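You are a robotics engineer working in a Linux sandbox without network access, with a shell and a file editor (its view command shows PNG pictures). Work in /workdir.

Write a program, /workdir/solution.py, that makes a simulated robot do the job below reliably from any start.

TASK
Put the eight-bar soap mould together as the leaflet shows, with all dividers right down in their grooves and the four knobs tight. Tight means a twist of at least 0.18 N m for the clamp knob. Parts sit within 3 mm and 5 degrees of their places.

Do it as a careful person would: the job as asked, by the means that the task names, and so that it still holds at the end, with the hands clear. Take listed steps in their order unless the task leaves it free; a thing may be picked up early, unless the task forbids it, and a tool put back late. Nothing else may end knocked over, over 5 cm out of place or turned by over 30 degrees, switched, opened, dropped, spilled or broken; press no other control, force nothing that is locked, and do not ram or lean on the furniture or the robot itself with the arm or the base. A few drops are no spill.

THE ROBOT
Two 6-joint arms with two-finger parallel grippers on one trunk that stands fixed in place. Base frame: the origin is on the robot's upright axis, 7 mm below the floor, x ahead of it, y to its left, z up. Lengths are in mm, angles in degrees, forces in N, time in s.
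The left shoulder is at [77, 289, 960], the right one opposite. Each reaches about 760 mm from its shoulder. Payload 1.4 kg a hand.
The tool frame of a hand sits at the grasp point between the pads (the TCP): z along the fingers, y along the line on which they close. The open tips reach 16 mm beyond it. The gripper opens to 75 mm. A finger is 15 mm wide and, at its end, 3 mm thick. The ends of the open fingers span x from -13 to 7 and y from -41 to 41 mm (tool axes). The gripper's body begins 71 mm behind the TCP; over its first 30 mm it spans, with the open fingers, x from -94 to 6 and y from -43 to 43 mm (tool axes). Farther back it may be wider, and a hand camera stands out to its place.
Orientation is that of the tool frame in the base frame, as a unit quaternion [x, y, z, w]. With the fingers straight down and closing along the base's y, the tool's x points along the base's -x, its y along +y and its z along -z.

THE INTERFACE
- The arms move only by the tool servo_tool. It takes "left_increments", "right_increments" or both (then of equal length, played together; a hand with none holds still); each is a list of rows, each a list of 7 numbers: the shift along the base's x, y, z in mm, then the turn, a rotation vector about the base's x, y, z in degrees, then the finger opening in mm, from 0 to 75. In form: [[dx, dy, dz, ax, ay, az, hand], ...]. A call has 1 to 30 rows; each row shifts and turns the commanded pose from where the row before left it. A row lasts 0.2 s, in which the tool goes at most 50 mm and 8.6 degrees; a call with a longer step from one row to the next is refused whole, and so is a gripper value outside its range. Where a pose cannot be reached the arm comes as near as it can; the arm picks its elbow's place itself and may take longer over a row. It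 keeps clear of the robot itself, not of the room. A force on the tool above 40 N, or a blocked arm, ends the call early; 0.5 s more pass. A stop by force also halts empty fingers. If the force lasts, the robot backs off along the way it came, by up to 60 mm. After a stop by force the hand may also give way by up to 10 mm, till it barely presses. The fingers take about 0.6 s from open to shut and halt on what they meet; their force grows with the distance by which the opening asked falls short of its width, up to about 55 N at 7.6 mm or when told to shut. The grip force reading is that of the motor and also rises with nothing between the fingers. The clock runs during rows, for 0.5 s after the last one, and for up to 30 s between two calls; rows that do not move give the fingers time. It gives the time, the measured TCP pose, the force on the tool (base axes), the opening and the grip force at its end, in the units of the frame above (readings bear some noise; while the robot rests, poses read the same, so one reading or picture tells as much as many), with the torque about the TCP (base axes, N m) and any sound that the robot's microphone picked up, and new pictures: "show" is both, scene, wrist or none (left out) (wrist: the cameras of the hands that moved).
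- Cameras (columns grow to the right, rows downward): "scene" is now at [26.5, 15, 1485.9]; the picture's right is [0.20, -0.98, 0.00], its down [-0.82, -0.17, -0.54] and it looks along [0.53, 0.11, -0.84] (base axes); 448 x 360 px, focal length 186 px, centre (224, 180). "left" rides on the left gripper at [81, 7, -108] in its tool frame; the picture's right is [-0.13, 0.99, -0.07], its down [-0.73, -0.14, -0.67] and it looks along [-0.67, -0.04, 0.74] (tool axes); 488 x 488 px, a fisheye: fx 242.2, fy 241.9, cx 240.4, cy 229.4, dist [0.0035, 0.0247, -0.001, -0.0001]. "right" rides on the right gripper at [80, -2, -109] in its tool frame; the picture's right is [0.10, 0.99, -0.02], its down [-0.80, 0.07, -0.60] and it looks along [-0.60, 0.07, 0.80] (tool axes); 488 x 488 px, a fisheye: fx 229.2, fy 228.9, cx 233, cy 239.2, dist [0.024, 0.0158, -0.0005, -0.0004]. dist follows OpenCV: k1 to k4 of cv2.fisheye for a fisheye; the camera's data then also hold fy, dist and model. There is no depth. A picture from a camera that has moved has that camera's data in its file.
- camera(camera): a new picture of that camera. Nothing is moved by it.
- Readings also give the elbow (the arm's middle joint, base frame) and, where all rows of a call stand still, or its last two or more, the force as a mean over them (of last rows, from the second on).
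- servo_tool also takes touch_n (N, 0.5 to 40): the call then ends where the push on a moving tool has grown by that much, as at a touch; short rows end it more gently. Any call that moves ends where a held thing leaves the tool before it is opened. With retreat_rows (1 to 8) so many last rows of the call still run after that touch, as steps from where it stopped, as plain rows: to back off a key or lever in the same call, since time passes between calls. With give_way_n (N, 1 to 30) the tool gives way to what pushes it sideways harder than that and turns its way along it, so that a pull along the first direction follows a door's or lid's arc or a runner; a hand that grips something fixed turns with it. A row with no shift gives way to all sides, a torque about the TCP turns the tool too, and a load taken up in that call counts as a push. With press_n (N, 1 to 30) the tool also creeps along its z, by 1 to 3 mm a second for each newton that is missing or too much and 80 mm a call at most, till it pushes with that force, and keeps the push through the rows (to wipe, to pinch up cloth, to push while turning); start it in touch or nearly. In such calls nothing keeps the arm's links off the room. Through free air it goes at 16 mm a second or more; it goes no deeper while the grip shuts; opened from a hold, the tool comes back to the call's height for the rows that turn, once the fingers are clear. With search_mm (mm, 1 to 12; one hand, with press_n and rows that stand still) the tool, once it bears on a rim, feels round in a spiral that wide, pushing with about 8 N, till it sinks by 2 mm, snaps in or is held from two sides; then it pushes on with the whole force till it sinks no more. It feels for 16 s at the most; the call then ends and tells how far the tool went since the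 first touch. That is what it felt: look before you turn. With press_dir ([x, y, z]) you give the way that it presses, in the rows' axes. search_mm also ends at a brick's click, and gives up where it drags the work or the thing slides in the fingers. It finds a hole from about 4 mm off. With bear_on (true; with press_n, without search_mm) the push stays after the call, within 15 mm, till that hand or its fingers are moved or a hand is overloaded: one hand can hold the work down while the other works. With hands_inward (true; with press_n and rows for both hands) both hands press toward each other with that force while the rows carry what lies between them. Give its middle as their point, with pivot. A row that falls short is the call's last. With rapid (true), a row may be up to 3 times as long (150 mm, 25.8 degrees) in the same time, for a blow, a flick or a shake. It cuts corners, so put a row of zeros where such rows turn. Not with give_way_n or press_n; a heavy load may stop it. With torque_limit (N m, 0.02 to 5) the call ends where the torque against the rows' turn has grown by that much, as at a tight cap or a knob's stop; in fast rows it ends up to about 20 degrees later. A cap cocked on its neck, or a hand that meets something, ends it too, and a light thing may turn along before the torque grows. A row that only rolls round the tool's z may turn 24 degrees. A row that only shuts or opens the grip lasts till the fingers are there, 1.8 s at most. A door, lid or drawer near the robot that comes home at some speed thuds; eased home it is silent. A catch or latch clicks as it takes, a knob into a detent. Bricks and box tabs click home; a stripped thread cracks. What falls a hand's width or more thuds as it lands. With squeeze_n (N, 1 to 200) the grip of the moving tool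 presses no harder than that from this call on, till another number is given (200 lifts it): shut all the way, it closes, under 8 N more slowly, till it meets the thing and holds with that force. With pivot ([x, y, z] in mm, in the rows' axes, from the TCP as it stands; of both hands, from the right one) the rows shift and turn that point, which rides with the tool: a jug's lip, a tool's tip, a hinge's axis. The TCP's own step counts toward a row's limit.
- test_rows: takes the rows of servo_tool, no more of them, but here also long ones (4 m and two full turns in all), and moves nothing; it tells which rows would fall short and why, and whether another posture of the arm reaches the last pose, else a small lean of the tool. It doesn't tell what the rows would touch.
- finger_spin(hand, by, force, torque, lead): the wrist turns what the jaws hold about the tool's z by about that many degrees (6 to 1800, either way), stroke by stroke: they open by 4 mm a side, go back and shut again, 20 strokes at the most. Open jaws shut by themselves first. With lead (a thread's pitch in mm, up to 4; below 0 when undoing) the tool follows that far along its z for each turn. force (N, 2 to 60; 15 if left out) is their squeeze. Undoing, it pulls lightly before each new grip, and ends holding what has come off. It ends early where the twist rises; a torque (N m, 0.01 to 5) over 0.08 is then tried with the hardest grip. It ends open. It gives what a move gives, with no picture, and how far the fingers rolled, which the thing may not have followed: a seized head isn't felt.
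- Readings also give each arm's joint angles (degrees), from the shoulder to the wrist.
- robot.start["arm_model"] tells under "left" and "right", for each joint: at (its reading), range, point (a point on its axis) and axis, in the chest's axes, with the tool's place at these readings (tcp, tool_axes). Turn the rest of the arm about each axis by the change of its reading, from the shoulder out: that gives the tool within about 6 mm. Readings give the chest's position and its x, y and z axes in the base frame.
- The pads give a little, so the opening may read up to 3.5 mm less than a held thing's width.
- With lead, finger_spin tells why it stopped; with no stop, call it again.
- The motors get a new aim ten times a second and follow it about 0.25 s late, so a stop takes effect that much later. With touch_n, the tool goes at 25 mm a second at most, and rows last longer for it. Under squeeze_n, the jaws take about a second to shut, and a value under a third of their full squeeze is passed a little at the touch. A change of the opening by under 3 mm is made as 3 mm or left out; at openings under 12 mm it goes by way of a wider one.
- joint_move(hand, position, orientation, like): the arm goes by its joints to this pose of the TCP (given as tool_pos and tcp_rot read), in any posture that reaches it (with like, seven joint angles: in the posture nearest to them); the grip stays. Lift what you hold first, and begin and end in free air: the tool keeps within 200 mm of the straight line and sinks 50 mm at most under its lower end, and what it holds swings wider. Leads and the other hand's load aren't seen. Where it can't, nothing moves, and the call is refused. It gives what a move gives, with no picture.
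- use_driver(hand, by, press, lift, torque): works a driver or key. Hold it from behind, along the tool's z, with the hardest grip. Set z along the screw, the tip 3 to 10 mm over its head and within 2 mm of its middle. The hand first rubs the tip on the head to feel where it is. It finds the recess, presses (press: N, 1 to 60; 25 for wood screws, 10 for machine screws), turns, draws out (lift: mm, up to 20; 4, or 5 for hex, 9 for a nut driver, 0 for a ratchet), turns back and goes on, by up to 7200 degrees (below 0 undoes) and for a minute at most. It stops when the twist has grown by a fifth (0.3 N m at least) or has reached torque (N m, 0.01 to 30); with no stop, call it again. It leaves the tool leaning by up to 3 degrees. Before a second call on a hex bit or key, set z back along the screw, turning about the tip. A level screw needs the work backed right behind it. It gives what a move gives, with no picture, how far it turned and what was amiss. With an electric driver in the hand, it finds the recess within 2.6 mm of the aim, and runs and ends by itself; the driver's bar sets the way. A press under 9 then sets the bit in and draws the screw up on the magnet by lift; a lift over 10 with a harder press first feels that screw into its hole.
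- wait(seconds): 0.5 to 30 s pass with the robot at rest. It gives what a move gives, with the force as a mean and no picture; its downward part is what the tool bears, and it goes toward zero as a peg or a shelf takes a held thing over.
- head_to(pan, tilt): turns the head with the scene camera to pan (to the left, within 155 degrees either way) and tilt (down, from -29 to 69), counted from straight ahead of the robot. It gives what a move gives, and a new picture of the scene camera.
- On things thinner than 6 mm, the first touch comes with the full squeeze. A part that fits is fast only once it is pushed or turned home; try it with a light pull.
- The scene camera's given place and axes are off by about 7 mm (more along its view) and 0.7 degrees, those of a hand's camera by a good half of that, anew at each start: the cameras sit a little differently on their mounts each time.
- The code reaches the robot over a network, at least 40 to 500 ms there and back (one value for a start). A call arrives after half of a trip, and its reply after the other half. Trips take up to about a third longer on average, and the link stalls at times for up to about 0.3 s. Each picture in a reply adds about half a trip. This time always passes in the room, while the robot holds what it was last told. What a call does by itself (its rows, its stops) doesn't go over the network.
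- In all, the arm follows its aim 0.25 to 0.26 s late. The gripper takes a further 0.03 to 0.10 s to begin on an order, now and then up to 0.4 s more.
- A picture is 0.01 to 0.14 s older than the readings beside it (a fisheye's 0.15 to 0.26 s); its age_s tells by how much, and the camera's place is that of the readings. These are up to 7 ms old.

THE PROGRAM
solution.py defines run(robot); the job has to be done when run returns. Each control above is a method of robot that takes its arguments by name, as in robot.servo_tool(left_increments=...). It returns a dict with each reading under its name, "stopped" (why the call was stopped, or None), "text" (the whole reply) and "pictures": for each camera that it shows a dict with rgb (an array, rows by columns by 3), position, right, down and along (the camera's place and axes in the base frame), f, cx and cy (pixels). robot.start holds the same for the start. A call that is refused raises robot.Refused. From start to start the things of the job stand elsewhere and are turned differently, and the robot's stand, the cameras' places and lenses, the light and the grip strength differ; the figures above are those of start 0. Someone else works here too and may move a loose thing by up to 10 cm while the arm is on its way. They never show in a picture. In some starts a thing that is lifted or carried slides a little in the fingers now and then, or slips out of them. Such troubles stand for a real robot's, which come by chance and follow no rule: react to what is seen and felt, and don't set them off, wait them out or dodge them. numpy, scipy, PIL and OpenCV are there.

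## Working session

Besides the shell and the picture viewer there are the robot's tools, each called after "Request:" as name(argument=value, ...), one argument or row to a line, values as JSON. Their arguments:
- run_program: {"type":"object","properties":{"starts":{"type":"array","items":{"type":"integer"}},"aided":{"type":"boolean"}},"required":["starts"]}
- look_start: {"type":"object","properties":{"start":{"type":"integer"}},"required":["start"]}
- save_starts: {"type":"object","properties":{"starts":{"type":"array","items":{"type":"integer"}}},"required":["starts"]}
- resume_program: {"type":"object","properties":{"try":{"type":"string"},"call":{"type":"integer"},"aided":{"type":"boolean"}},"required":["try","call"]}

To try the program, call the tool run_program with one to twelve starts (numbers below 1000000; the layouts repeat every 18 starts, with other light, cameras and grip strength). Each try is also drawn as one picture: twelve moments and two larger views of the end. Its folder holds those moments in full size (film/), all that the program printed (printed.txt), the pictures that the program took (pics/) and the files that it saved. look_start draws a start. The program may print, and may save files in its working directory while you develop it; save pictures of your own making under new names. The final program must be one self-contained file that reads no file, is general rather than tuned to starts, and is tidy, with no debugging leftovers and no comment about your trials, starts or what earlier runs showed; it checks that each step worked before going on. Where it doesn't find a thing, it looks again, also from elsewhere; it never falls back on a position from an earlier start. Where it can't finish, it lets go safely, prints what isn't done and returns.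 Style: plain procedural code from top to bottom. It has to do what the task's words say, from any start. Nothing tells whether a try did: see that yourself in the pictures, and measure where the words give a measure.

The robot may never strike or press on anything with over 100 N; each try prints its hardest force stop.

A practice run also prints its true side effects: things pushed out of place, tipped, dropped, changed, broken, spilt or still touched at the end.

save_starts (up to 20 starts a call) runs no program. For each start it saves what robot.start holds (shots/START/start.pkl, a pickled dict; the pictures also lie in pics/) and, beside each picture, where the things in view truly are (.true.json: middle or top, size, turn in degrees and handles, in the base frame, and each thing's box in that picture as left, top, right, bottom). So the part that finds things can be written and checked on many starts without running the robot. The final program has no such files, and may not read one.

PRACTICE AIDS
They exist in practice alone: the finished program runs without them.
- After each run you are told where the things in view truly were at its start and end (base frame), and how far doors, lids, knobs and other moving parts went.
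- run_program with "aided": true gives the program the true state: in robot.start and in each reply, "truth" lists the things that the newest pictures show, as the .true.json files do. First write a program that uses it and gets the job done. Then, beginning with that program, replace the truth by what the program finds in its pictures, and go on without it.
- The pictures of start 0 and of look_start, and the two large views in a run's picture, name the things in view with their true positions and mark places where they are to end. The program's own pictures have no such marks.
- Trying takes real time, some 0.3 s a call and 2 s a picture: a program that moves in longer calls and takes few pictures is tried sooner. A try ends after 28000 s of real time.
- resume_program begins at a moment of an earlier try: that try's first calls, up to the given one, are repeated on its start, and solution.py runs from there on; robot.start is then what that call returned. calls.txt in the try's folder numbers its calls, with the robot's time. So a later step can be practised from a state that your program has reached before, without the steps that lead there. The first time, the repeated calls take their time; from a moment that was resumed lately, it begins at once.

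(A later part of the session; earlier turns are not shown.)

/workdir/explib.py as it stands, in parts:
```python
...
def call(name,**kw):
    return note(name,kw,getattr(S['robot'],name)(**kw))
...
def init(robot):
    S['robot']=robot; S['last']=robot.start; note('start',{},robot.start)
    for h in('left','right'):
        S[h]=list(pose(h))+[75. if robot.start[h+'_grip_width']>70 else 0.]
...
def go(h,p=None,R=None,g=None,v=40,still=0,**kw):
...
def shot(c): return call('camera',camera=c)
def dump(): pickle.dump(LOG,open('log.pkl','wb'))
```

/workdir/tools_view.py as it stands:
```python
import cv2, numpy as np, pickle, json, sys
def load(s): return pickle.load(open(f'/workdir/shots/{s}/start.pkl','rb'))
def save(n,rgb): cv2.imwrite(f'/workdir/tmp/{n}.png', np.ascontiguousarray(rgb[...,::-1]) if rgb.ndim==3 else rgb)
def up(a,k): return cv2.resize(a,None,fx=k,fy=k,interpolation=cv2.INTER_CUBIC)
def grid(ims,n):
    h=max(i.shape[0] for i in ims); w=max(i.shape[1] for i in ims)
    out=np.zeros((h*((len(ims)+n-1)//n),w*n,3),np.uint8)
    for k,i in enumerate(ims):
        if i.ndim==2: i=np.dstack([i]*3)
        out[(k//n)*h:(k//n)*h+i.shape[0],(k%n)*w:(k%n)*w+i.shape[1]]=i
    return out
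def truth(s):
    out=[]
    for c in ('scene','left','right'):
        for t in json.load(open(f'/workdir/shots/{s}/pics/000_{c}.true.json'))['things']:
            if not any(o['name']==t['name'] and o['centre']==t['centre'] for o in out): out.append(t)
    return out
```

```bash
cd /workdir; ls runs/003_start0 runs/003_start0/pics | head -30; cut -c1-400 runs/003_start0/printed.txt | sed -n '2,45p;50,85p' | cut -c1-220; python3 -c "
import pickle
L=pickle.load(open('runs/003_start0/log.pkl','rb'))
for n,k,r in L:
    if n=='servo_tool' and r['t'] in (44.0,60.0,51.3): print({a:b for a,b in r.items() if a not in('truth','pictures','text')}, r['text'][:400],'...',r['text'][-500:]); print()
"
```

```text
runs/003_start0:
calls.txt
film
film.png
log.pkl
pics
printed.txt
solution.py

runs/003_start0/pics:
000_left.json
000_left.png
000_right.json
000_right.png
000_scene.json
000_scene.png
002_left.json
002_left.png
067_left.json
067_left.png
069_left.json
069_left.png
071_left.json
071_left.png
074_left.json
074_left.png
076_left.json
076_left.png
078_left.json
078_left.png
left t 1.4 cmd [420.  66. 950.] err [-10.7   2.9   3.3] [-0.57 -1.15  0.22] F [3.5, -2.7, 2.0] [0.03, 0.07, 0.0] g 75.0 0.2 None
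t: 1.4
left_tool_pos: [409.3, 68.9, 953.3]
left_tcp_rot: [-0.001, 1.0, 0.005, 0.003]
left_force: [3.5, -2.7, 2.0]
left_wrist_torque: [0.03, 0.07, 0.0]
left_grip_width: 75.0
left_grip_force: 0.2
left_joint angles: [30.7, 45.8, 0.0, 46.5, 87.7, 90.7, 30.8]
left_elbow: [240.0, 193.0, 1144.2]
left hand out of reach, approached as far as the arm can: row 4 (row 4: joint 4 at its end (1 is at the shoulder); short by 12.0 mm and 0.0 degrees)
right_tool_pos: [247.0, -481.1, 967.0]
right_tcp_rot: [0.003, 1.0, -0.006, -0.003]
right_force: [-0.2, 0.1, -0.4]
right_wrist_torque: [0.05, 0.02, 0.01]
right_grip_width: 75.0
right_grip_force: 0.0
right_joint angles: [-37.7, 4.6, 0.0, 102.8, 72.4, 90.8, -37.4]
right_elbow: [93.1, -325.1, 1223.0]
left joints allow a turn about the tool's z of: [10.0, -90.0]
chest position: [-0.0, -0.0, 960.1]
chest axes: [[1.0, 0.0, 0.0], [0.0, 1.0, 0.0], [0.0, 0.0, 1.0]]
head pan, tilt: [11.7, 57.3]
dict_keys(['stopped', 'text', 't', 'left_tool_pos', 'left_tcp_rot', 'left_force', 'left_wrist_torque', 'left_grip_width', 'left_grip_force', 'left_joint angles', 'left_elbow', 'left hand out of reach, approached as far a
taken
dict_keys(['stopped', 'text', 'taken', 'truth', 'pictures'])
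[{'name': 'mould base', 'centre': [423.0, 66.0, 791.0], 'size': [303.0, 217.0, 89.0], 'yaw': -88.0, 'tilt': 0, 'foot_top_z': [747.0, 836.0]}, {'name': 'grooved side', 'centre': [404.0, 344.0, 777.0], 'size': [287.0, 18.0
left t 2.2 cmd [420.  66. 950.] err [-11.2   3.4   2.2] [-0.34 -0.8   0.22] F [1.0, -0.8, 1.0] [0.02, 0.01, -0.01] g 75.0 0.0 None
left t 3.0 cmd [420.  66. 950.] err [-11.2   3.4   2.2] [-0.34 -0.8   0.22] F [0.4, -1.0, 2.3] [0.03, 0.03, 0.02] g 75.0 0.1 None
left t 3.8 cmd [420.  66. 950.] err [-11.2   3.4   2.2] [-0.34 -0.8   0.22] F [1.0, -0.7, 0.4] [0.01, -0.01, 0.03] g 75.0 0.1 None
left t 4.5 cmd [421.  66. 950.] err [-12.1   3.3   2.3] [-0.34 -0.8   0.22] F [0.6, -0.4, 0.2] [-0.04, -0.03, 0.05] g 75.0 0.0 None
left t 5.3 cmd [422.  66. 950.] err [-12.8   3.6   2.3] [-0.34 -0.8   0.22] F [-2.5, 0.9, 0.0] [-0.04, -0.01, 0.03] g 75.0 0.1 None
left t 6.0 cmd [423.  66. 950.] err [-13.6   3.7   2.3] [-0.34 -0.8   0.22] F [-2.8, 1.3, -0.6] [-0.03, 0.02, 0.03] g 75.0 0.0 None
left t 6.8 cmd [424.  66. 950.] err [-13.    4.    1.8] [-0.57 -1.03  0.34] F [3.7, -3.5, 2.0] [0.02, 0.04, 0.0] g 75.0 0.1 None
left t 7.5 cmd [425.  66. 950.] err [-14.    4.1   1.6] [-0.46 -0.92  0.34] F [-0.3, -0.9, 0.9] [0.04, 0.0, 0.03] g 75.0 0.0 None
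left t 8.3 cmd [426.  66. 950.] err [-14.8   4.5   1.6] [-0.46 -0.92  0.34] F [0.2, -0.4, 0.7] [-0.02, 0.02, -0.01] g 75.0 0.1 None
left t 9.1 cmd [425.  66. 950.] err [-13.8   4.5   1.6] [-0.46 -0.92  0.34] F [0.4, -0.8, 0.3] [-0.01, 0.0, 0.02] g 75.0 0.1 None
left t 9.8 cmd [424.  66. 950.] err [-13.4   4.7   0.9] [-0.34 -0.81  0.34] F [1.0, 0.0, 2.0] [0.01, 0.01, 0.01] g 75.0 0.1 None
left t 10.6 cmd [423.  66. 950.] err [-13.5   5.4   0. ] [-0.23 -0.58  0.34] F [5.3, -3.2, 2.7] [0.03, 0.06, 0.02] g 75.0 0.1 None
left t 11.3 cmd [422.  66. 950.] err [-14.    6.2  -2.6] [ 0.   -0.23  0.34] F [2.2, -1.5, 1.8] [0.05, 0.05, 0.03] g 75.0 0.0 None
left t 12.1 cmd [421.  66. 950.] err [-13.6   6.5  -4.1] [ 0.12 -0.    0.34] F [3.2, -2.6, 1.8] [0.03, 0.03, 0.0] g 75.0 0.0 None
left t 12.9 cmd [420.  66. 950.] err [-13.8   7.6  -6.2] [0.23 0.34 0.35] F [5.0, -4.1, 2.1] [0.02, 0.07, 0.03] g 75.0 0.1 None
left t 13.8 cmd [419.  66. 950.] err [-14.    5.9  -6.5] [0.23 0.34 0.12] F [7.8, -3.9, 2.1] [0.03, 0.06, 0.0] g 75.0 0.1 None
left t 14.5 cmd [418.  66. 950.] err [-12.8   6.5  -6.8] [0.23 0.46 0.23] F [3.1, -2.9, 0.0] [0.0, 0.03, 0.03] g 75.0 0.0 None
left t 18.3 cmd [416.  69. 950.] err [-13.7   6.3  -6.5] [0.35 0.45 0.35] F [2.9, -2.7, 1.2] [0.02, 0.02, -0.02] g 75.0 0.0 None
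left t 19.1 cmd [416.  70. 950.] err [-14.5   5.9  -7.2] [0.46 0.57 0.23] F [2.7, -1.7, 0.9] [0.03, 0.04, 0.04] g 75.0 0.0 None
left t 19.8 cmd [416.  71. 950.] err [-15.6   6.   -6.7] [0.35 0.45 0.35] F [4.6, -2.1, 1.5] [0.03, 0.07, 0.04] g 75.0 0.1 None
left t 20.6 cmd [416.  72. 950.] err [-15.9   5.6  -6.2] [0.35 0.45 0.35] F [3.8, -3.1, 1.8] [0.01, 0.05, 0.02] g 75.0 0.0 None
left t 21.3 cmd [416.  73. 950.] err [-15.9   4.6  -6.4] [0.35 0.45 0.35] F [2.7, -1.3, 0.2] [0.03, 0.03, 0.02] g 75.0 0.1 None
left t 22.1 cmd [416.  74. 950.] err [-15.3   4.7  -6.6] [0.35 0.45 0.35] F [3.0, -2.4, 0.4] [0.02, 0.03, 0.04] g 75.0 0.0 None
left t 22.8 cmd [416.  73. 950.] err [-15.3   5.7  -6.5] [0.46 0.57 0.35] F [1.7, -1.5, -1.1] [0.01, -0.01, 0.01] g 75.0 0.1 None
left t 23.6 cmd [416.  72. 950.] err [-15.4   6.5  -6.5] [0.35 0.45 0.35] F [1.6, -1.1, 1.0] [0.0, 0.01, 0.02] g 75.0 0.1 None
left t 24.3 cmd [416.  71. 950.] err [-15.4   7.3  -6.5] [0.46 0.57 0.35] F [0.8, 0.9, -0.8] [-0.01, 0.03, 0.03] g 75.0 0.0 None
left t 25.1 cmd [416.  70. 950.] err [-16.1   7.5  -6.4] [0.46 0.57 0.23] F [-0.6, 0.2, -0.9] [0.01, 0.04, 0.0] g 75.0 0.1 None
left t 25.9 cmd [416.  69. 950.] err [-15.7   7.8  -5.6] [0.34 0.46 0.12] F [-4.5, 2.0, -2.0] [0.05, -0.03, -0.01] g 75.0 0.1 None
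left t 26.6 cmd [416.  68. 950.] err [-14.4   8.2  -4.3] [0.12 0.23 0.12] F [-4.1, 1.9, -1.9] [0.02, -0.04, 0.01] g 75.0 0.1 None
left t 27.4 cmd [416.  67. 950.] err [-14.5   8.7  -4.3] [0.12 0.11 0.11] F [-1.3, 0.0, -1.2] [0.03, -0.05, 0.0] g 75.0 0.1 None
left t 28.1 cmd [416.  66. 950.] err [-13.9   9.   -3.4] [ 0.   -0.12  0.11] F [-1.3, 1.7, -0.7] [0.02, 0.02, -0.01] g 75.0 0.0 None
left t 28.9 cmd [416.  66. 951.] err [-12.2   7.8  -2. ] [-0.23 -0.57  0.11] F [-0.5, 0.5, -0.4] [-0.02, -0.03, 0.01] g 75.0 0.1 None
left t 29.6 cmd [416.  66. 952.] err [-11.6   7.9  -2.2] [-0.34 -0.69  0.11] F [-3.3, 1.1, -1.5] [0.0, -0.04, -0.04] g 75.0 0.0 None
left t 30.4 cmd [416.  66. 953.] err [-11.5   7.9  -3.2] [-0.34 -0.69  0.11] F [-2.6, 1.8, -1.2] [-0.02, -0.03, -0.07] g 75.0 0.1 None
left t 31.1 cmd [416.  66. 954.] err [-11.4   7.7  -2.6] [-0.34 -0.8   0.11] F [-2.3, 2.1, -1.9] [-0.02, -0.04, -0.02] g 75.0 0.1 None
left t 31.9 cmd [416.  66. 955.] err [-11.5   8.1  -3.1] [-0.34 -0.69  0.11] F [-4.2, 1.6, -1.8] [-0.02, -0.03, 0.02] g 75.0 0.0 None
left t 32.6 cmd [416.  66. 956.] err [-11.    7.6  -1.1] [-0.46 -0.92  0.11] F [-2.9, 2.0, -1.4] [-0.01, -0.02, -0.02] g 75.0 0.0 None
left t 33.4 cmd [416.  66. 957.] err [-11.4   7.9  -1.8] [-0.46 -0.92  0.11] F [0.2, -0.2, -0.9] [-0.04, -0.03, -0.01] g 75.0 0.1 None
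left t 34.2 cmd [416.  66. 958.] err [-11.7   7.9  -1.5] [-0.46 -0.92  0.11] F [-3.4, 3.3, -1.2] [-0.06, -0.07, -0.04] g 75.0 0.1 None
left t 34.9 cmd [416.  66. 959.] err [-12.    8.1  -2.1] [-0.46 -0.8   0.11] F [-2.8, 2.1, -2.1] [-0.04, -0.04, -0.05] g 75.0 0.0 None
left t 35.7 cmd [416.  66. 960.] err [-12.    8.1  -3.1] [-0.46 -0.8   0.11] F [-1.8, 1.3, -1.2] [-0.02, -0.06, -0.05] g 75.0 0.0 None
left t 36.4 cmd [416.  66. 959.] err [-12.    8.1  -2.1] [-0.46 -0.8   0.11] F [-2.4, 2.8, -1.5] [-0.03, -0.05, -0.01] g 75.0 0.2 None
left t 37.2 cmd [416.  66. 958.] err [-11.9   8.1  -1.2] [-0.46 -0.8   0.11] F [-3.0, 1.5, -0.7] [-0.04, 0.0, -0.01] g 75.0 0.1 None
left t 38.0 cmd [416.  66. 957.] err [-11.8   8.1  -0.2] [-0.46 -0.92  0.11] F [-2.2, 0.1, -0.6] [-0.04, -0.02, -0.01] g 75.0 0.1 None
left t 38.7 cmd [416.  66. 956.] err [-11.9   8.    0.7] [-0.46 -0.92  0.11] F [-2.7, 1.0, -1.5] [-0.03, -0.02, -0.04] g 75.0 0.1 None
left t 39.5 cmd [416.  66. 955.] err [-11.9   8.    1.7] [-0.46 -0.92  0.11] F [-2.0, 0.7, 0.1] [-0.03, -0.02, -0.03] g 75.0 0.1 None
left t 40.2 cmd [416.  66. 954.] err [-12.    8.2   2.3] [-0.46 -0.92  0.11] F [0.2, -0.3, 0.8] [0.01, 0.02, -0.02] g 75.0 0.0 None
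left t 41.0 cmd [416.  66. 953.] err [-11.9   7.6   2.9] [-0.46 -0.92  0.11] F [2.0, 0.4, 1.1] [0.01, 0.01, 0.0] g 75.0 0.0 None
left t 41.7 cmd [416.  66. 952.] err [-12.4   8.4   2.1] [-0.23 -0.57  0.11] F [-0.6, 0.4, 0.4] [0.03, 0.07, -0.04] g 75.0 0.1 None
left t 42.5 cmd [416.  66. 951.] err [-12.5   8.5   3.2] [-0.23 -0.57  0.11] F [0.6, -1.2, 0.7] [0.03, 0.02, -0.01] g 75.0 0.1 None
left t 43.2 cmd [416.  66. 950.] err [-12.1   8.4   3.1] [-0.34 -0.69  0.11] F [1.5, -0.4, 1.7] [0.02, 0.08, -0.01] g 75.0 0.0 None
left t 44.0 cmd [ 560.   66. 1000.] err [-142.2    4.1  -42.6] [-0.01  8.28  0.11] F [-7.7, 4.3, -3.1] [-0.03, -0.02, 0.05] g 75.0 0.1 None
left t 44.8 cmd [600.  66. 980.] err [-173.9    5.6  -28.9] [-0.03  8.17  0.34] F [-4.2, 1.0, -0.8] [0.03, 0.05, 0.07] g 75.0 0.0 None
{'stopped': None, 't': 44.0, 'left_tool_pos': [417.8, 70.1, 957.4], 'left_tcp_rot': [-0.001, 1.0, 0.0, 0.015], 'left_force': [-7.7, 4.3, -3.1], 'left_wrist_torque': [-0.03, -0.02, 0.05], 'left_grip_width': 75.0, 'left_grip_force': 0.1, 'left_joint angles': [30.1, 46.3, 0.0, 44.6, 87.7, 90.9, 30.2], 'left_elbow': [242.2, 194.0, 1143.1], 'left hand out of reach, approached as far as the arm can': 'row 1 (row 1: joint 4 at its end (1 is at the shoulder); short by 21.0 mm and 1.0 degrees)', 'right_tool_pos': [247.1, -481.1, 967.0], 'right_tcp_rot': [0.003, 1.0, -0.006, -0.003], 'right_force': [-0.2, 0.3, 0.2], 'right_wrist_torque': [0.0, 0.0, 0.01], 'right_grip_width': 75.0, 'right_grip_force': 0.1, 'right_joint angles': [-37.7, 4.6, 0.0, 102.8, 72.4, 90.8, -37.4], 'right_elbow': [93.1, -325.1, 1223.0], "left joints allow a turn about the tool's z of": [10.0, -90.0], 'chest position': [-0.0, -0.0, 960.1], 'chest axes': [[1.0, 0.0, 0.0], [0.0, 1.0, 0.0], [0.0, 0.0, 1.0]], 'head pan, tilt': [11.7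, 57.3]} t: 44.0
left_tool_pos: [417.8, 70.1, 957.4]
left_tcp_rot: [-0.001, 1.0, 0.0, 0.015]
left_force: [-7.7, 4.3, -3.1]
left_wrist_torque: [-0.03, -0.02, 0.05]
left_grip_width: 75.0
left_grip_force: 0.1
left_joint angles: [30.1, 46.3, 0.0, 44.6, 87.7, 90.9, 30.2]
left_elbow: [242.2, 194.0, 1143.1]
left hand out of reach, approached as far as the arm can: row 1 (row 1: joint 4 at its end (1 is at the sho ... d 1.0 degrees)
right_tool_pos: [247.1, -481.1, 967.0]
right_tcp_rot: [0.003, 1.0, -0.006, -0.003]
right_force: [-0.2, 0.3, 0.2]
right_wrist_torque: [0.0, 0.0, 0.01]
right_grip_width: 75.0
right_grip_force: 0.1
right_joint angles: [-37.7, 4.6, 0.0, 102.8, 72.4, 90.8, -37.4]
right_elbow: [93.1, -325.1, 1223.0]
left joints allow a turn about the tool's z of: [10.0, -90.0]
chest position: [-0.0, -0.0, 960.1]
chest axes: [[1.0, 0.0, 0.0], [0.0, 1.0, 0.0], [0.0, 0.0, 1.0]]
head pan, tilt: [11.7, 57.3]

{'stopped': None, 't': 51.3, 'left_tool_pos': [208.8, 365.0, 808.5], 'left_tcp_rot': [-0.157, 0.944, -0.044, -0.287], 'left_force': [3.4, 3.6, 6.8], 'left_wrist_torque': [-0.05, -0.88, 0.35], 'left_grip_width': 74.8, 'left_grip_force': 0.1, 'left_joint angles': [-21.3, 34.8, 0.0, 119.0, 60.0, 91.8, -1.9], 'left_elbow': [218.9, 362.0, 1176.8], 'left hand out of reach, approached as far as the arm can': "row 2 (row 2: the arm would meet the robot's body; short by 20.0 mm and 0.0 degrees)", 'right_tool_pos': [247.0, -481.1, 967.0], 'right_tcp_rot': [0.003, 1.0, -0.006, -0.003], 'right_force': [0.3, -0.2, -0.1], 'right_wrist_torque': [0.03, -0.02, -0.04], 'right_grip_width': 75.0, 'right_grip_force': 0.0, 'right_joint angles': [-37.7, 4.6, 0.0, 102.8, 72.4, 90.8, -37.4], 'right_elbow': [93.1, -325.1, 1223.0], "left joints allow a turn about the tool's z of": [40.0, 0.0], 'chest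 position': [-0.0, -0.0, 960.1], 'chest axes': [[1.0, 0.0, 0.0], [0.0, 1.0, 0.0], [0.0, 0.0, 1.0]], 'head pan, tilt': [11.7, 57.3]} t: 51.3
left_tool_pos: [208.8, 365.0, 808.5]
left_tcp_rot: [-0.157, 0.944, -0.044, -0.287]
left_force: [3.4, 3.6, 6.8]
left_wrist_torque: [-0.05, -0.88, 0.35]
left_grip_width: 74.8
left_grip_force: 0.1
left_joint angles: [-21.3, 34.8, 0.0, 119.0, 60.0, 91.8, -1.9]
left_elbow: [218.9, 362.0, 1176.8]
left hand out of reach, approached as far as the arm can: row 2 (row 2: the arm would meet the robot ... .0 degrees)
right_tool_pos: [247.0, -481.1, 967.0]
right_tcp_rot: [0.003, 1.0, -0.006, -0.003]
right_force: [0.3, -0.2, -0.1]
right_wrist_torque: [0.03, -0.02, -0.04]
right_grip_width: 75.0
right_grip_force: 0.0
right_joint angles: [-37.7, 4.6, 0.0, 102.8, 72.4, 90.8, -37.4]
right_elbow: [93.1, -325.1, 1223.0]
left joints allow a turn about the tool's z of: [40.0, 0.0]
chest position: [-0.0, -0.0, 960.1]
chest axes: [[1.0, 0.0, 0.0], [0.0, 1.0, 0.0], [0.0, 0.0, 1.0]]
head pan, tilt: [11.7, 57.3]

{'stopped': None, 't': 60.0, 'left_tool_pos': [174.7, 486.1, 946.1], 'left_tcp_rot': [-0.002, 0.997, -0.003, -0.072], 'left_force': [0.1, 0.3, -1.6], 'left_wrist_torque': [-0.01, -0.05, 0.01], 'left_grip_width': 75.0, 'left_grip_force': 0.0, 'left_joint angles': [-45.8, 0.2, 0.0, 114.0, 71.8, 95.7, -45.3], 'left_elbow': [75.1, 315.0, 1224.0], 'right_tool_pos': [454.5, -241.1, 935.2], 'right_tcp_rot': [-0.008, 0.999, -0.004, -0.039], 'right_force': [-7.3, -1.4, -1.9], 'right_wrist_torque': [-0.02, -0.01, 0.0], 'right_grip_width': 75.0, 'right_grip_force': 0.0, 'right_joint angles': [7.7, 46.2, 0.0, 51.0, 87.3, 89.9, 6.8], 'right_elbow': [268.9, -271.9, 1142.9], 'right hand out of reach, approached as far as the arm can': 'row 1 (row 1: joint 4 at its end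 (1 is at the shoulder); short by 8.0 mm and 3.0 degrees)', "right joints allow a turn about the tool's z of": [110.0, -130.0], 'chest position': [-0.0, -0.0, 960.1], 'chest axes': [[1.0, 0.0, 0.0], [0.0, 1.0, 0.0], [0.0, 0.0, 1.0]], 'head pan, tilt': [11.7, 57.3]} t: 60.0
left_tool_pos: [174.7, 486.1, 946.1]
left_tcp_rot: [-0.002, 0.997, -0.003, -0.072]
left_force: [0.1, 0.3, -1.6]
left_wrist_torque: [-0.01, -0.05, 0.01]
left_grip_width: 75.0
left_grip_force: 0.0
left_joint angles: [-45.8, 0.2, 0.0, 114.0, 71.8, 95.7, -45.3]
left_elbow: [75.1, 315.0, 1224.0]
right_tool_pos: [454.5, -241.1, 935.2]
right_tcp_rot: [-0.008, 0.999, -0.004, -0.039]
right_force: [ ... 02, -0.01, 0.0]
right_grip_width: 75.0
right_grip_force: 0.0
right_joint angles: [7.7, 46.2, 0.0, 51.0, 87.3, 89.9, 6.8]
right_elbow: [268.9, -271.9, 1142.9]
right hand out of reach, approached as far as the arm can: row 1 (row 1: joint 4 at its end (1 is at the shoulder); short by 8.0 mm and 3.0 degrees)
right joints allow a turn about the tool's z of: [110.0, -130.0]
chest position: [-0.0, -0.0, 960.1]
chest axes: [[1.0, 0.0, 0.0], [0.0, 1.0, 0.0], [0.0, 0.0, 1.0]]
head pan, tilt: [11.7, 57.3]
```

```bash
cd /workdir; cat > kin.py <<'E'
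import numpy as np
from scipy.spatial.transform import Rotation as Rot
def rotv(w):
    t=np.sqrt(w[0]*w[0]+w[1]*w[1]+w[2]*w[2])
    K=np.array([[0,-w[2],w[1]],[w[2],0,-w[0]],[-w[1],w[0],0]])
    if t<1e-9: return np.eye(3)+K
    return np.eye(3)+np.sin(t)/t*K+(1-np.cos(t))/t/t*K@K
J6=[0,1,3,4,5,6]
def model(start,h):
    m=start['arm_model'][h]; c=np.array(start['chest position'],float); A=np.array(start['chest axes'],float).T
    ax=np.array(m['axis'])[J6]@A.T; ax/=np.linalg.norm(ax,axis=1)[:,None]
    return dict(at=np.radians(m['at'])[J6],lim=np.radians(m['range'])[J6],pt=np.array(m['point'])[J6]@A.T+c,ax=ax,p=A@m['tcp']+c,R=Rot.from_matrix(A@np.array(m['tool_axes']).T).as_matrix())
def fk(m,q):
    R=np.eye(3); t=np.zeros(3); AX=[];PT=[]
    for i in range(6):
        AX.append(R@m['ax'][i]); PT.append(R@m['pt'][i]+t)
        Q=rotv(m['ax'][i]*(q[i]-m['at'][i]))
        t=t+R@(m['pt'][i]-Q@m['pt'][i]); R=R@Q
    p=R@m['p']+t; AX=np.array(AX);PT=np.array(PT)
    return p,R@m['R'],np.vstack([np.cross(AX,p-PT).T,AX.T]),PT
def ik(m,p,R,q=None):
    q=m['at'].copy() if q is None else q.copy()
    for k in range(40):
        a,A,J,_=fk(m,q)
        e=np.r_[p-a,200*Rot.from_matrix(R@A.T).as_rotvec()]
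        if np.linalg.norm(e)<0.02: break
        J=J*np.array([1,1,1,200,200,200])[:,None]
        d=np.linalg.solve(J.T@J+25*np.eye(6),J.T@e); q+=d*min(1,0.5/np.abs(d).max())
    marg=np.degrees(np.minimum(q-m['lim'][:,0],m['lim'][:,1]-q))
    return q,(marg if np.linalg.norm(e)<1 else marg*0-99)
def down(yaw=0,pitch=0,roll=0):
    return Rot.from_euler('z',yaw,degrees=True).as_matrix()@Rot.from_euler('y',-pitch,degrees=True).as_matrix()@Rot.from_euler('x',roll,degrees=True).as_matrix()@np.diag([-1.,1,-1])
E
python3 -c "
from tools_view import *; from kin import *
np.set_printoptions(precision=1,suppress=True,linewidth=200)
s=load(0); m=model(s,'left')
L=pickle.load(open('runs/003_start0/log.pkl','rb'))
for h in ('left','right'):
  m=model(s,h);E=[]
  for n,k,r in L:
    if n=='servo_tool':
        p,R,J,_=fk(m,np.radians(r[h+'_joint angles'])[J6]); E.append(np.r_[p-r[h+'_tool_pos'],(Rot.from_matrix(R)*Rot.from_quat(r[h+'_tcp_rot']).inv()).as_rotvec(degrees=True)])
  print(np.abs(E).max(0))
m=model(s,'left')
p,R,J,PT=fk(m,np.radians([0,0,90,90,90,0])); print(p,R,PT,J[3:].T)
print('min pitch (fingers outward) needed, rows z, cols radius'); rs=range(150,800,50); print('   ',list(rs))
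for z in (760,780,800,830,860,890,920,950,1000):
    o=[]
    for r in rs:
        ok=[pt for pt in range(-50,61,5) if ik(m,np.array([60+r,300,z]),down(0,pt))[1].min()>1]
        o.append(min(ok) if ok else None)
    print(z,o)
"
```

```text
[0.6 0.9 0.7 0.1 0.1 0.2]
[0.3 0.5 0.5 0.1 0.1 0.1]
[ 281.2  299.9 1043.8] [[-1.  0. -0.]
 [ 0.  1. -0.]
 [ 0. -0. -1.]] [[  60.1  300.   919.2]
 [  80.2  299.9  960.1]
 [  80.2  300.  1224.1]
 [ 325.1  299.8 1284.1]
 [ 364.6  299.8 1210.1]
 [ 325.1  299.9 1174.8]] [[ 0.  0. -1.]
 [ 0.  1.  0.]
 [ 0.  1. -0.]
 [ 0.  1. -0.]
 [ 1. -0. -0.]
 [ 0.  0.  1.]]
min pitch (fingers outward) needed, rows z, cols radius
    [150, 200, 250, 300, 350, 400, 450, 500, 550, 600, 650, 700, 750]
760 [-50, -50, -50, -40, -30, -20, -10, 5, 15, 30, 40, 55, None]
780 [-50, -50, -45, -35, -25, -15, -5, 5, 15, 30, 40, 55, None]
800 [-50, -50, -45, -35, -25, -15, -5, 5, 15, 30, 40, 55, None]
830 [-50, -50, -40, -30, -25, -15, -5, 5, 20, 30, 40, 55, None]
860 [-50, -45, -35, -30, -20, -10, 0, 10, 20, 30, 45, 55, None]
890 [-50, -40, -30, -25, -15, -10, 0, 10, 25, 35, 45, 60, None]
920 [-40, -30, -25, -20, -10, -5, 5, 15, 25, 35, 45, 60, None]
950 [-30, -25, -20, -10, -5, 0, 10, 15, 30, 40, 50, 60, None]
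1000 [-5, -5, -5, 0, 5, 10, 15, 25, 35, 45, 55, None, None]
```

```bash
cd /workdir; cat kin.py explib.py > solution.py; cat >> solution.py <<'E'
def run(robot):
    init(robot)
    M={h:model(robot.start,h) for h in('left','right')}
    def look(h,p,R):
        q,mg=ik(M[h],np.array(p,float),R)
        if mg.min()<1: print('skip',p,mg); return
        go(h,p,R,still=2); shot(h)
    try:
        h='left'
        go(h,[400,100,920],down(0,5))
        look(h,[520,100,930],down(-10,35))
        look(h,[600,160,930],down(0,35))
        look(h,[590,100,960],down(-10,40))
        look(h,[590,0,970],down(-20,45))
        look(h,[560,120,880],down(-10,20))
        look(h,[420,90,900],down(0,0))
        look(h,[400,190,870],down(0,-15))
        look(h,[400,380,900],down(18,0))
        look(h,[400,380,850],down(18,-15))
        look(h,[320,300,830],down(18,-30))
        look(h,[320,400,830],down(18,-30))
        look(h,[420,300,850],down(90,0))
        look(h,[420,280,850],down(100,30))
        look(h,[400,420,830],down(-70,20))
        go(h,[300,450,950],down(0,0))
        h='right'
        go(h,[350,-340,920],down(0,0))
        look(h,[470,-240,900],down(0,0))
        look(h,[470,-240,850],down(8,-5))
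        look(h,[380,-260,820],down(8,-20))
        look(h,[470,-340,830],down(90,20))
        look(h,[470,-140,830],down(-70,20))
        go(h,[300,-450,950],down(0,0))
        call('head_to',pan=5,tilt=55)
    finally: dump()
E
```

```text
(no output)
```

Request:
run_program(
  starts=[0],
  aided=true,
)

```text
start 0: the program ran to its end; ended at 52 s after 43 calls; force stops 0; side effects: none; picture: runs/004_start0/film.png
truly, at the start (base frame, mm): mould base middle [423.0, 66.0, 791.0], turned -88.0 degrees; grooved side middle [404.0, 344.0, 777.0], turned -162.0 degrees; clamp bar middle [396.0, 487.0, 760.0], turned -73.0 degrees; grooved side middle [418.0, 302.0, 777.0], turned -162.0 degrees; clamp bar middle [377.0, 426.0, 760.0], turned -77.0 degrees; long divider middle [391.0, 385.0, 777.0], turned -162.0 degrees; end board middle [476.0, -158.0, 777.0], turned 98.0 degrees; end board middle [482.0, -201.0, 777.0], turned 98.0 degrees; cross divider middle [490.0, -259.0, 777.0], turned -175.0 degrees; cross divider middle [495.0, -287.0, 777.0], turned -172.0 degrees; cross divider middle [488.0, -318.0, 777.0], turned -169.0 degrees; clamp knob middle [308.0, -156.0, 757.0], turned 25.0 degrees; clamp knob middle [369.0, -229.0, 764.0], turned -92.0 degrees; clamp knob middle [373.0, -281.0, 764.0], turned 162.0 degrees; clamp knob middle [357.0, -353.0, 764.0], turned -157.0 degrees; long parts board middle [390.0, 386.0, 759.0], turned -72.0 degrees
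truly, at the end (base frame, mm): mould base middle [423.0, 66.0, 791.0], turned -88.0 degrees; grooved side middle [404.0, 344.0, 777.0], turned -162.0 degrees; clamp bar middle [396.0, 487.0, 760.0], turned -73.0 degrees; grooved side middle [418.0, 302.0, 777.0], turned -162.0 degrees; clamp bar middle [377.0, 426.0, 760.0], turned -77.0 degrees; long divider middle [391.0, 385.0, 777.0], turned -162.0 degrees; end board middle [476.0, -158.0, 777.0], turned 98.0 degrees; end board middle [482.0, -201.0, 777.0], turned 98.0 degrees; cross divider middle [490.0, -259.0, 777.0], turned -175.0 degrees; cross divider middle [495.0, -287.0, 777.0], turned -172.0 degrees; cross divider middle [488.0, -318.0, 777.0], turned -169.0 degrees; clamp knob middle [308.0, -156.0, 757.0], turned 25.0 degrees; clamp knob middle [369.0, -229.0, 764.0], turned -92.0 degrees; clamp knob middle [373.0, -281.0, 764.0], turned 162.0 degrees; clamp knob middle [357.0, -353.0, 764.0], turned -157.0 degrees; long parts board middle [390.0, 386.0, 759.0], turned -72.0 degrees
0 None
left t 7.7 cmd [590.   0. 970.] err [-0.2  2.1  4.7] [-0.33 -0.27  0.82] F [-4.9, 3.4, -1.9] [-0.01, 0.0, 0.02] g 75.0 0.1 None
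left t 9.6 cmd [560. 120. 880.] err [ 2.  -4.4  8.6] [ 0.01 -1.88 -0.22] F [-0.3, -0.5, 0.3] [0.05, -0.03, 0.01] g 75.0 0.0 None
left t 11.4 cmd [420.  90. 900.] err [ 5.2  2.4 -6.7] [ 0.46 -0.23  0.11] F [4.3, -2.1, 1.0] [0.01, -0.1, -0.04] g 75.0 0.1 None
left t 13.1 cmd [400. 190. 870.] err [ 3.2 -1.   5.4] [ 0.34 -1.79 -0.04] F [0.3, 0.0, 1.3] [0.05, -0.07, 0.03] g 75.0 0.1 None
left t 15.1 cmd [400. 380. 900.] err [-2.5 -2.5 -5.5] [-0.39  0.98  0.42] F [2.7, 1.6, -1.2] [-0.02, 0.0, 0.05] g 75.0 0.0 None
left t 16.6 cmd [400. 380. 850.] err [-1.2 -1.9  0.5] [ 0.54 -0.13  0.04] F [-3.2, -1.8, 0.0] [-0.01, 0.02, 0.04] g 75.0 0.0 None
left t 18.2 cmd [320. 300. 830.] err [-3.4  1.6 -1.2] [ 0.12  0.76 -0.21] F [2.0, -0.3, -1.2] [0.0, 0.02, -0.04] g 75.0 0.1 None
left t 19.8 cmd [320. 400. 830.] err [ 0.6 -2.7  0.2] [ 0.12 -1.12  0.48] F [-2.9, -0.9, 0.4] [0.0, -0.03, 0.04] g 75.0 0.0 None
left t 22.9 cmd [420. 300. 850.] err [-1.2  0.2 -3.9] [-0.73  1.05  0.  ] F [-0.4, -0.4, -1.8] [-0.05, 0.02, 0.01] g 75.0 0.0 None
left t 24.8 cmd [420. 280. 850.] err [-0.1 -0.5  1.1] [-0.79 -0.18  0.14] F [-1.3, -0.2, 0.0] [-0.02, -0.01, -0.02] g 75.0 0.0 None
left t 30.2 cmd [400. 420. 830.] err [0.4 0.2 1.9] [ 0.56 -0.47  0.28] F [-1.5, -1.4, 0.3] [0.07, 0.01, -0.01] g 75.0 0.1 None
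left t 32.9 cmd [300. 450. 950.] err [ 1.4 -1.3 -8. ] [-0.57  0.69 -0.57] F [0.8, -1.0, -2.8] [0.03, -0.07, -0.01] g 75.0 0.1 None
right t 34.4 cmd [ 350. -340.  920.] err [-6.2 -0.6  1.5] [-0.11  0.34  0.46] F [-5.0, 0.7, -1.7] [-0.06, -0.02, 0.02] g 75.0 0.1 None
right t 36.2 cmd [ 470. -240.  900.] err [-0.5 -3.1  5.4] [ 0.23 -0.8   0.46] F [-4.3, -0.6, -1.2] [0.0, -0.03, 0.01] g 75.0 0.1 None
right t 37.6 cmd [ 470. -240.  850.] err [-2.4 -3.1  7.3] [ 0.09  0.06 -0.66] F [-4.2, -1.6, -0.8] [-0.01, 0.02, -0.01] g 75.0 0.0 None
right t 39.3 cmd [ 380. -260.  820.] err [-0.5  1.6 -3.4] [ 0.03  0.91 -0.21] F [3.7, 1.0, -0.8] [-0.01, 0.0, 0.01] g 75.0 0.1 None
right t 42.7 cmd [ 470. -340.  830.] err [-1.  -0.3 -1.2] [-0.37  0.09 -0.07] F [-0.8, -0.6, -0.2] [-0.01, -0.01, -0.04] g 75.0 0.0 None
right t 48.0 cmd [ 470. -140.  830.] err [-0.4 -1.2  2.2] [ 0.47 -0.43  0.11] F [-0.7, -1.2, -0.3] [0.04, 0.0, 0.0] g 75.0 0.0 None
right t 50.6 cmd [ 300. -450.  950.] err [-3.1  0.9 -3.7] [-0.23  0.46 -0.34] F [-3.8, 2.2, -2.1] [-0.07, -0.03, -0.05] g 75.0 0.2 None
```

```bash
cd /workdir; cat >> tools_view.py <<'E'
import glob
def lastrun(k=-1): return sorted(glob.glob('/workdir/runs/*'))[k]
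def log(k=-1): return pickle.load(open((lastrun(k) if k<0 else glob.glob(f'/workdir/runs/{k:03d}_*')[0])+'/log.pkl','rb'))
def pics(L): return [(c,p) for n,k,r in L if n!='start' for c,p in (r.get('pictures') or {}).items()]
E
python3 -c "
from tools_view import *
P=pics(log()); ims=[]
for i,(c,p) in enumerate(P):
    a=np.ascontiguousarray(p['rgb'][::-1,::-1]); cv2.putText(a,str(i),(5,20),0,.7,(255,255,0),2); ims.append(a[:, :])
save('c',grid([cv2.resize(i,None,fx=.75,fy=.75,interpolation=cv2.INTER_AREA) for i in ims],5))
"
```

```text
(no output)
```

View /workdir/tmp/c.png

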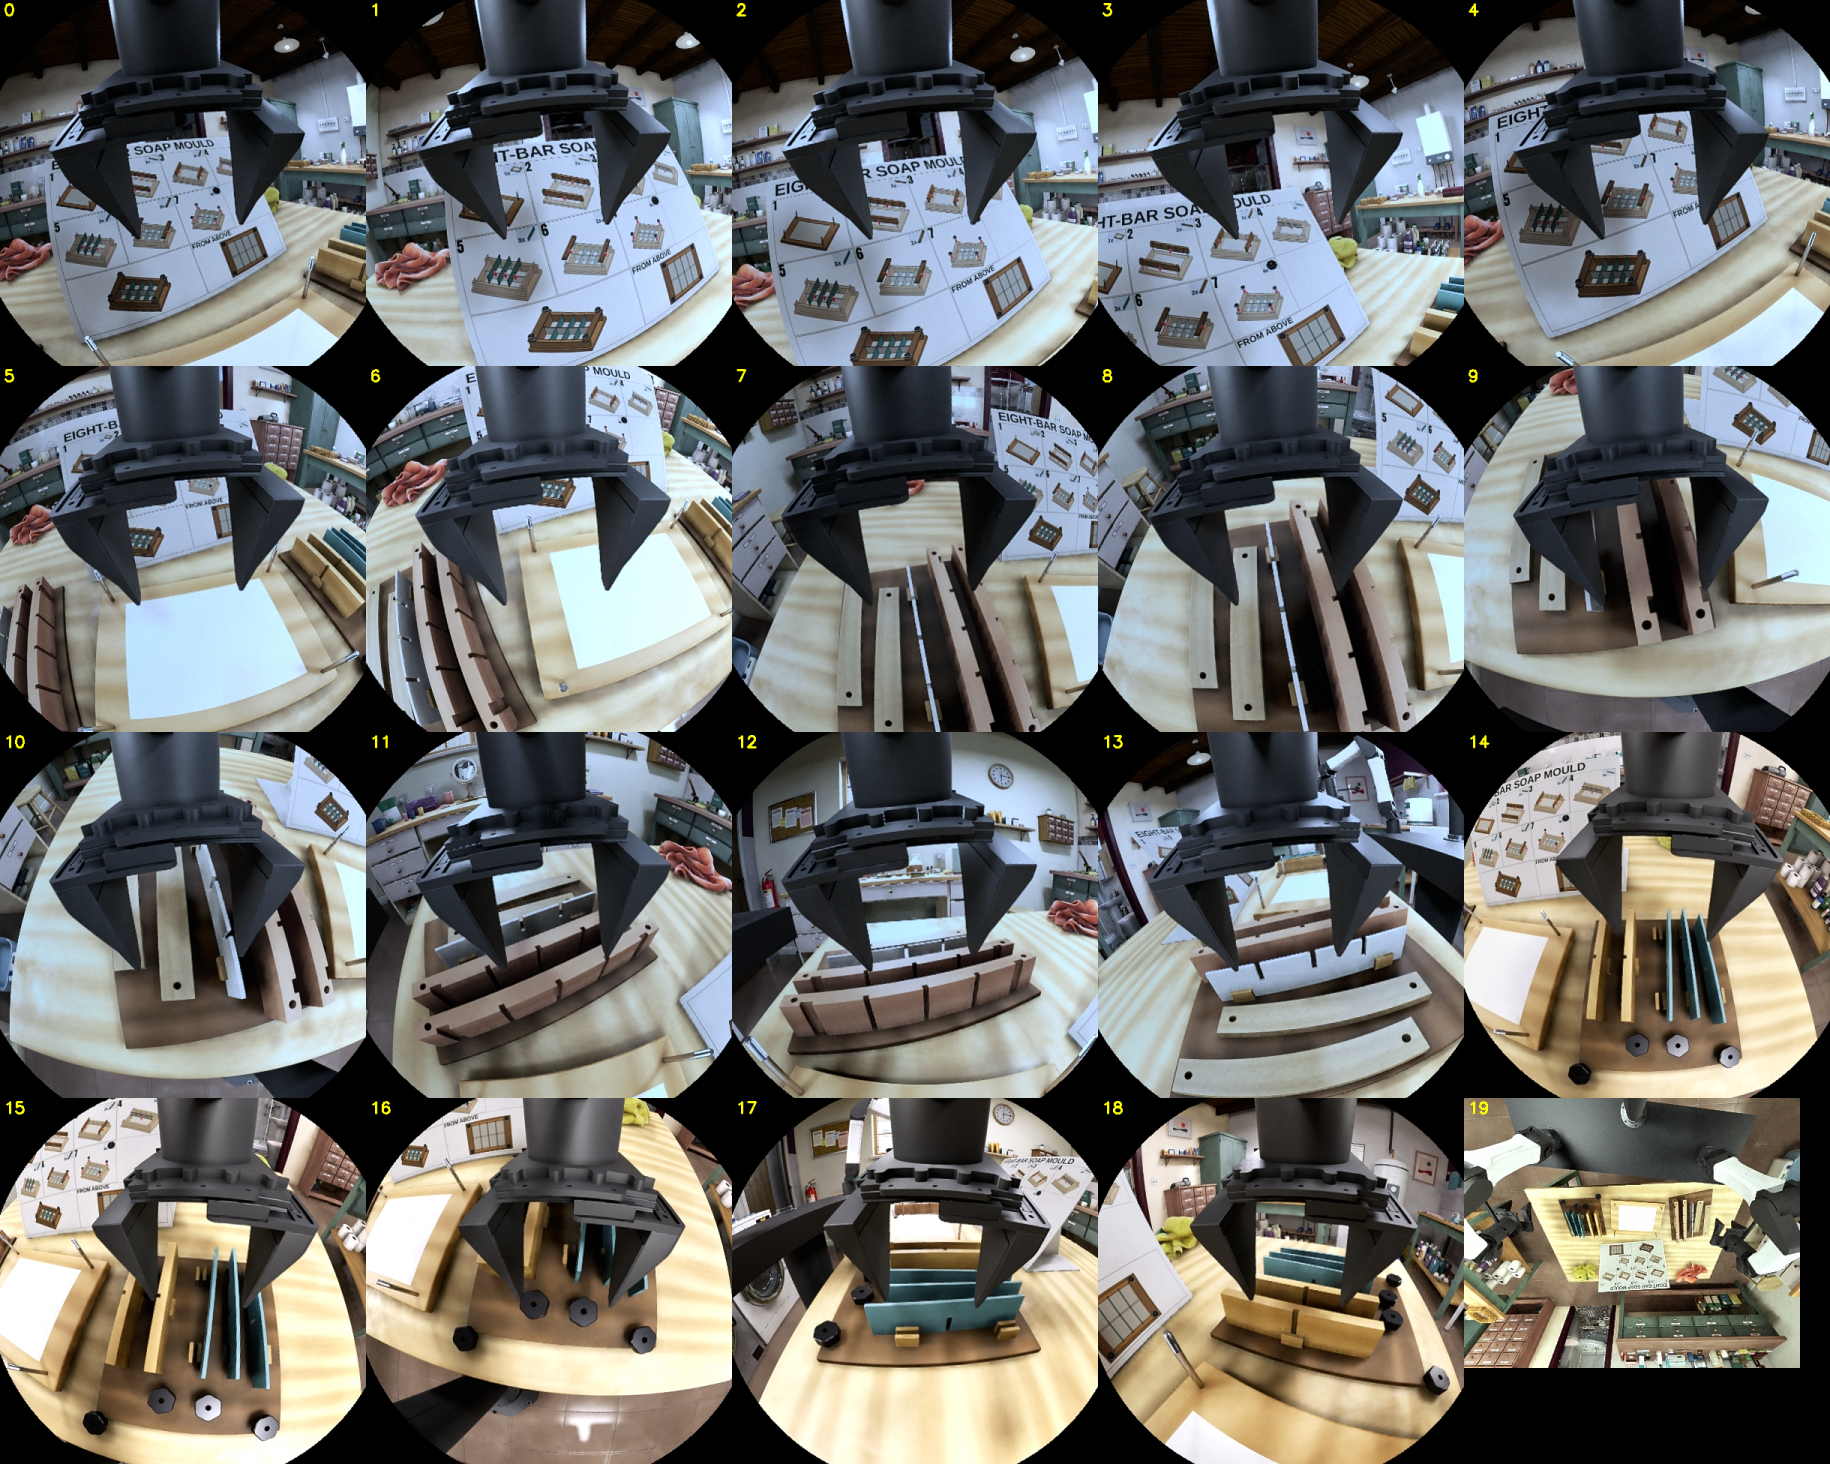

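```bash
cd /workdir; python3 -c "
from tools_view import *
P=[p['rgb'][::-1,::-1] for c,p in pics(log())]
g=lambda a:(255*(a/255.)**0.7).astype(np.uint8)
save('a',grid([up(g(P[1][190:488,110:480]),2.4),up(g(P[3][230:488,0:370]),2.4),up(g(P[12][240:450,40:440]),2.2),up(P[17][200:400,90:450],2.4),up(P[18][220:450,60:420],2.4),up(g(P[13][230:480,90:460]),2.4)],2))
"
```

```text
(no output)
```

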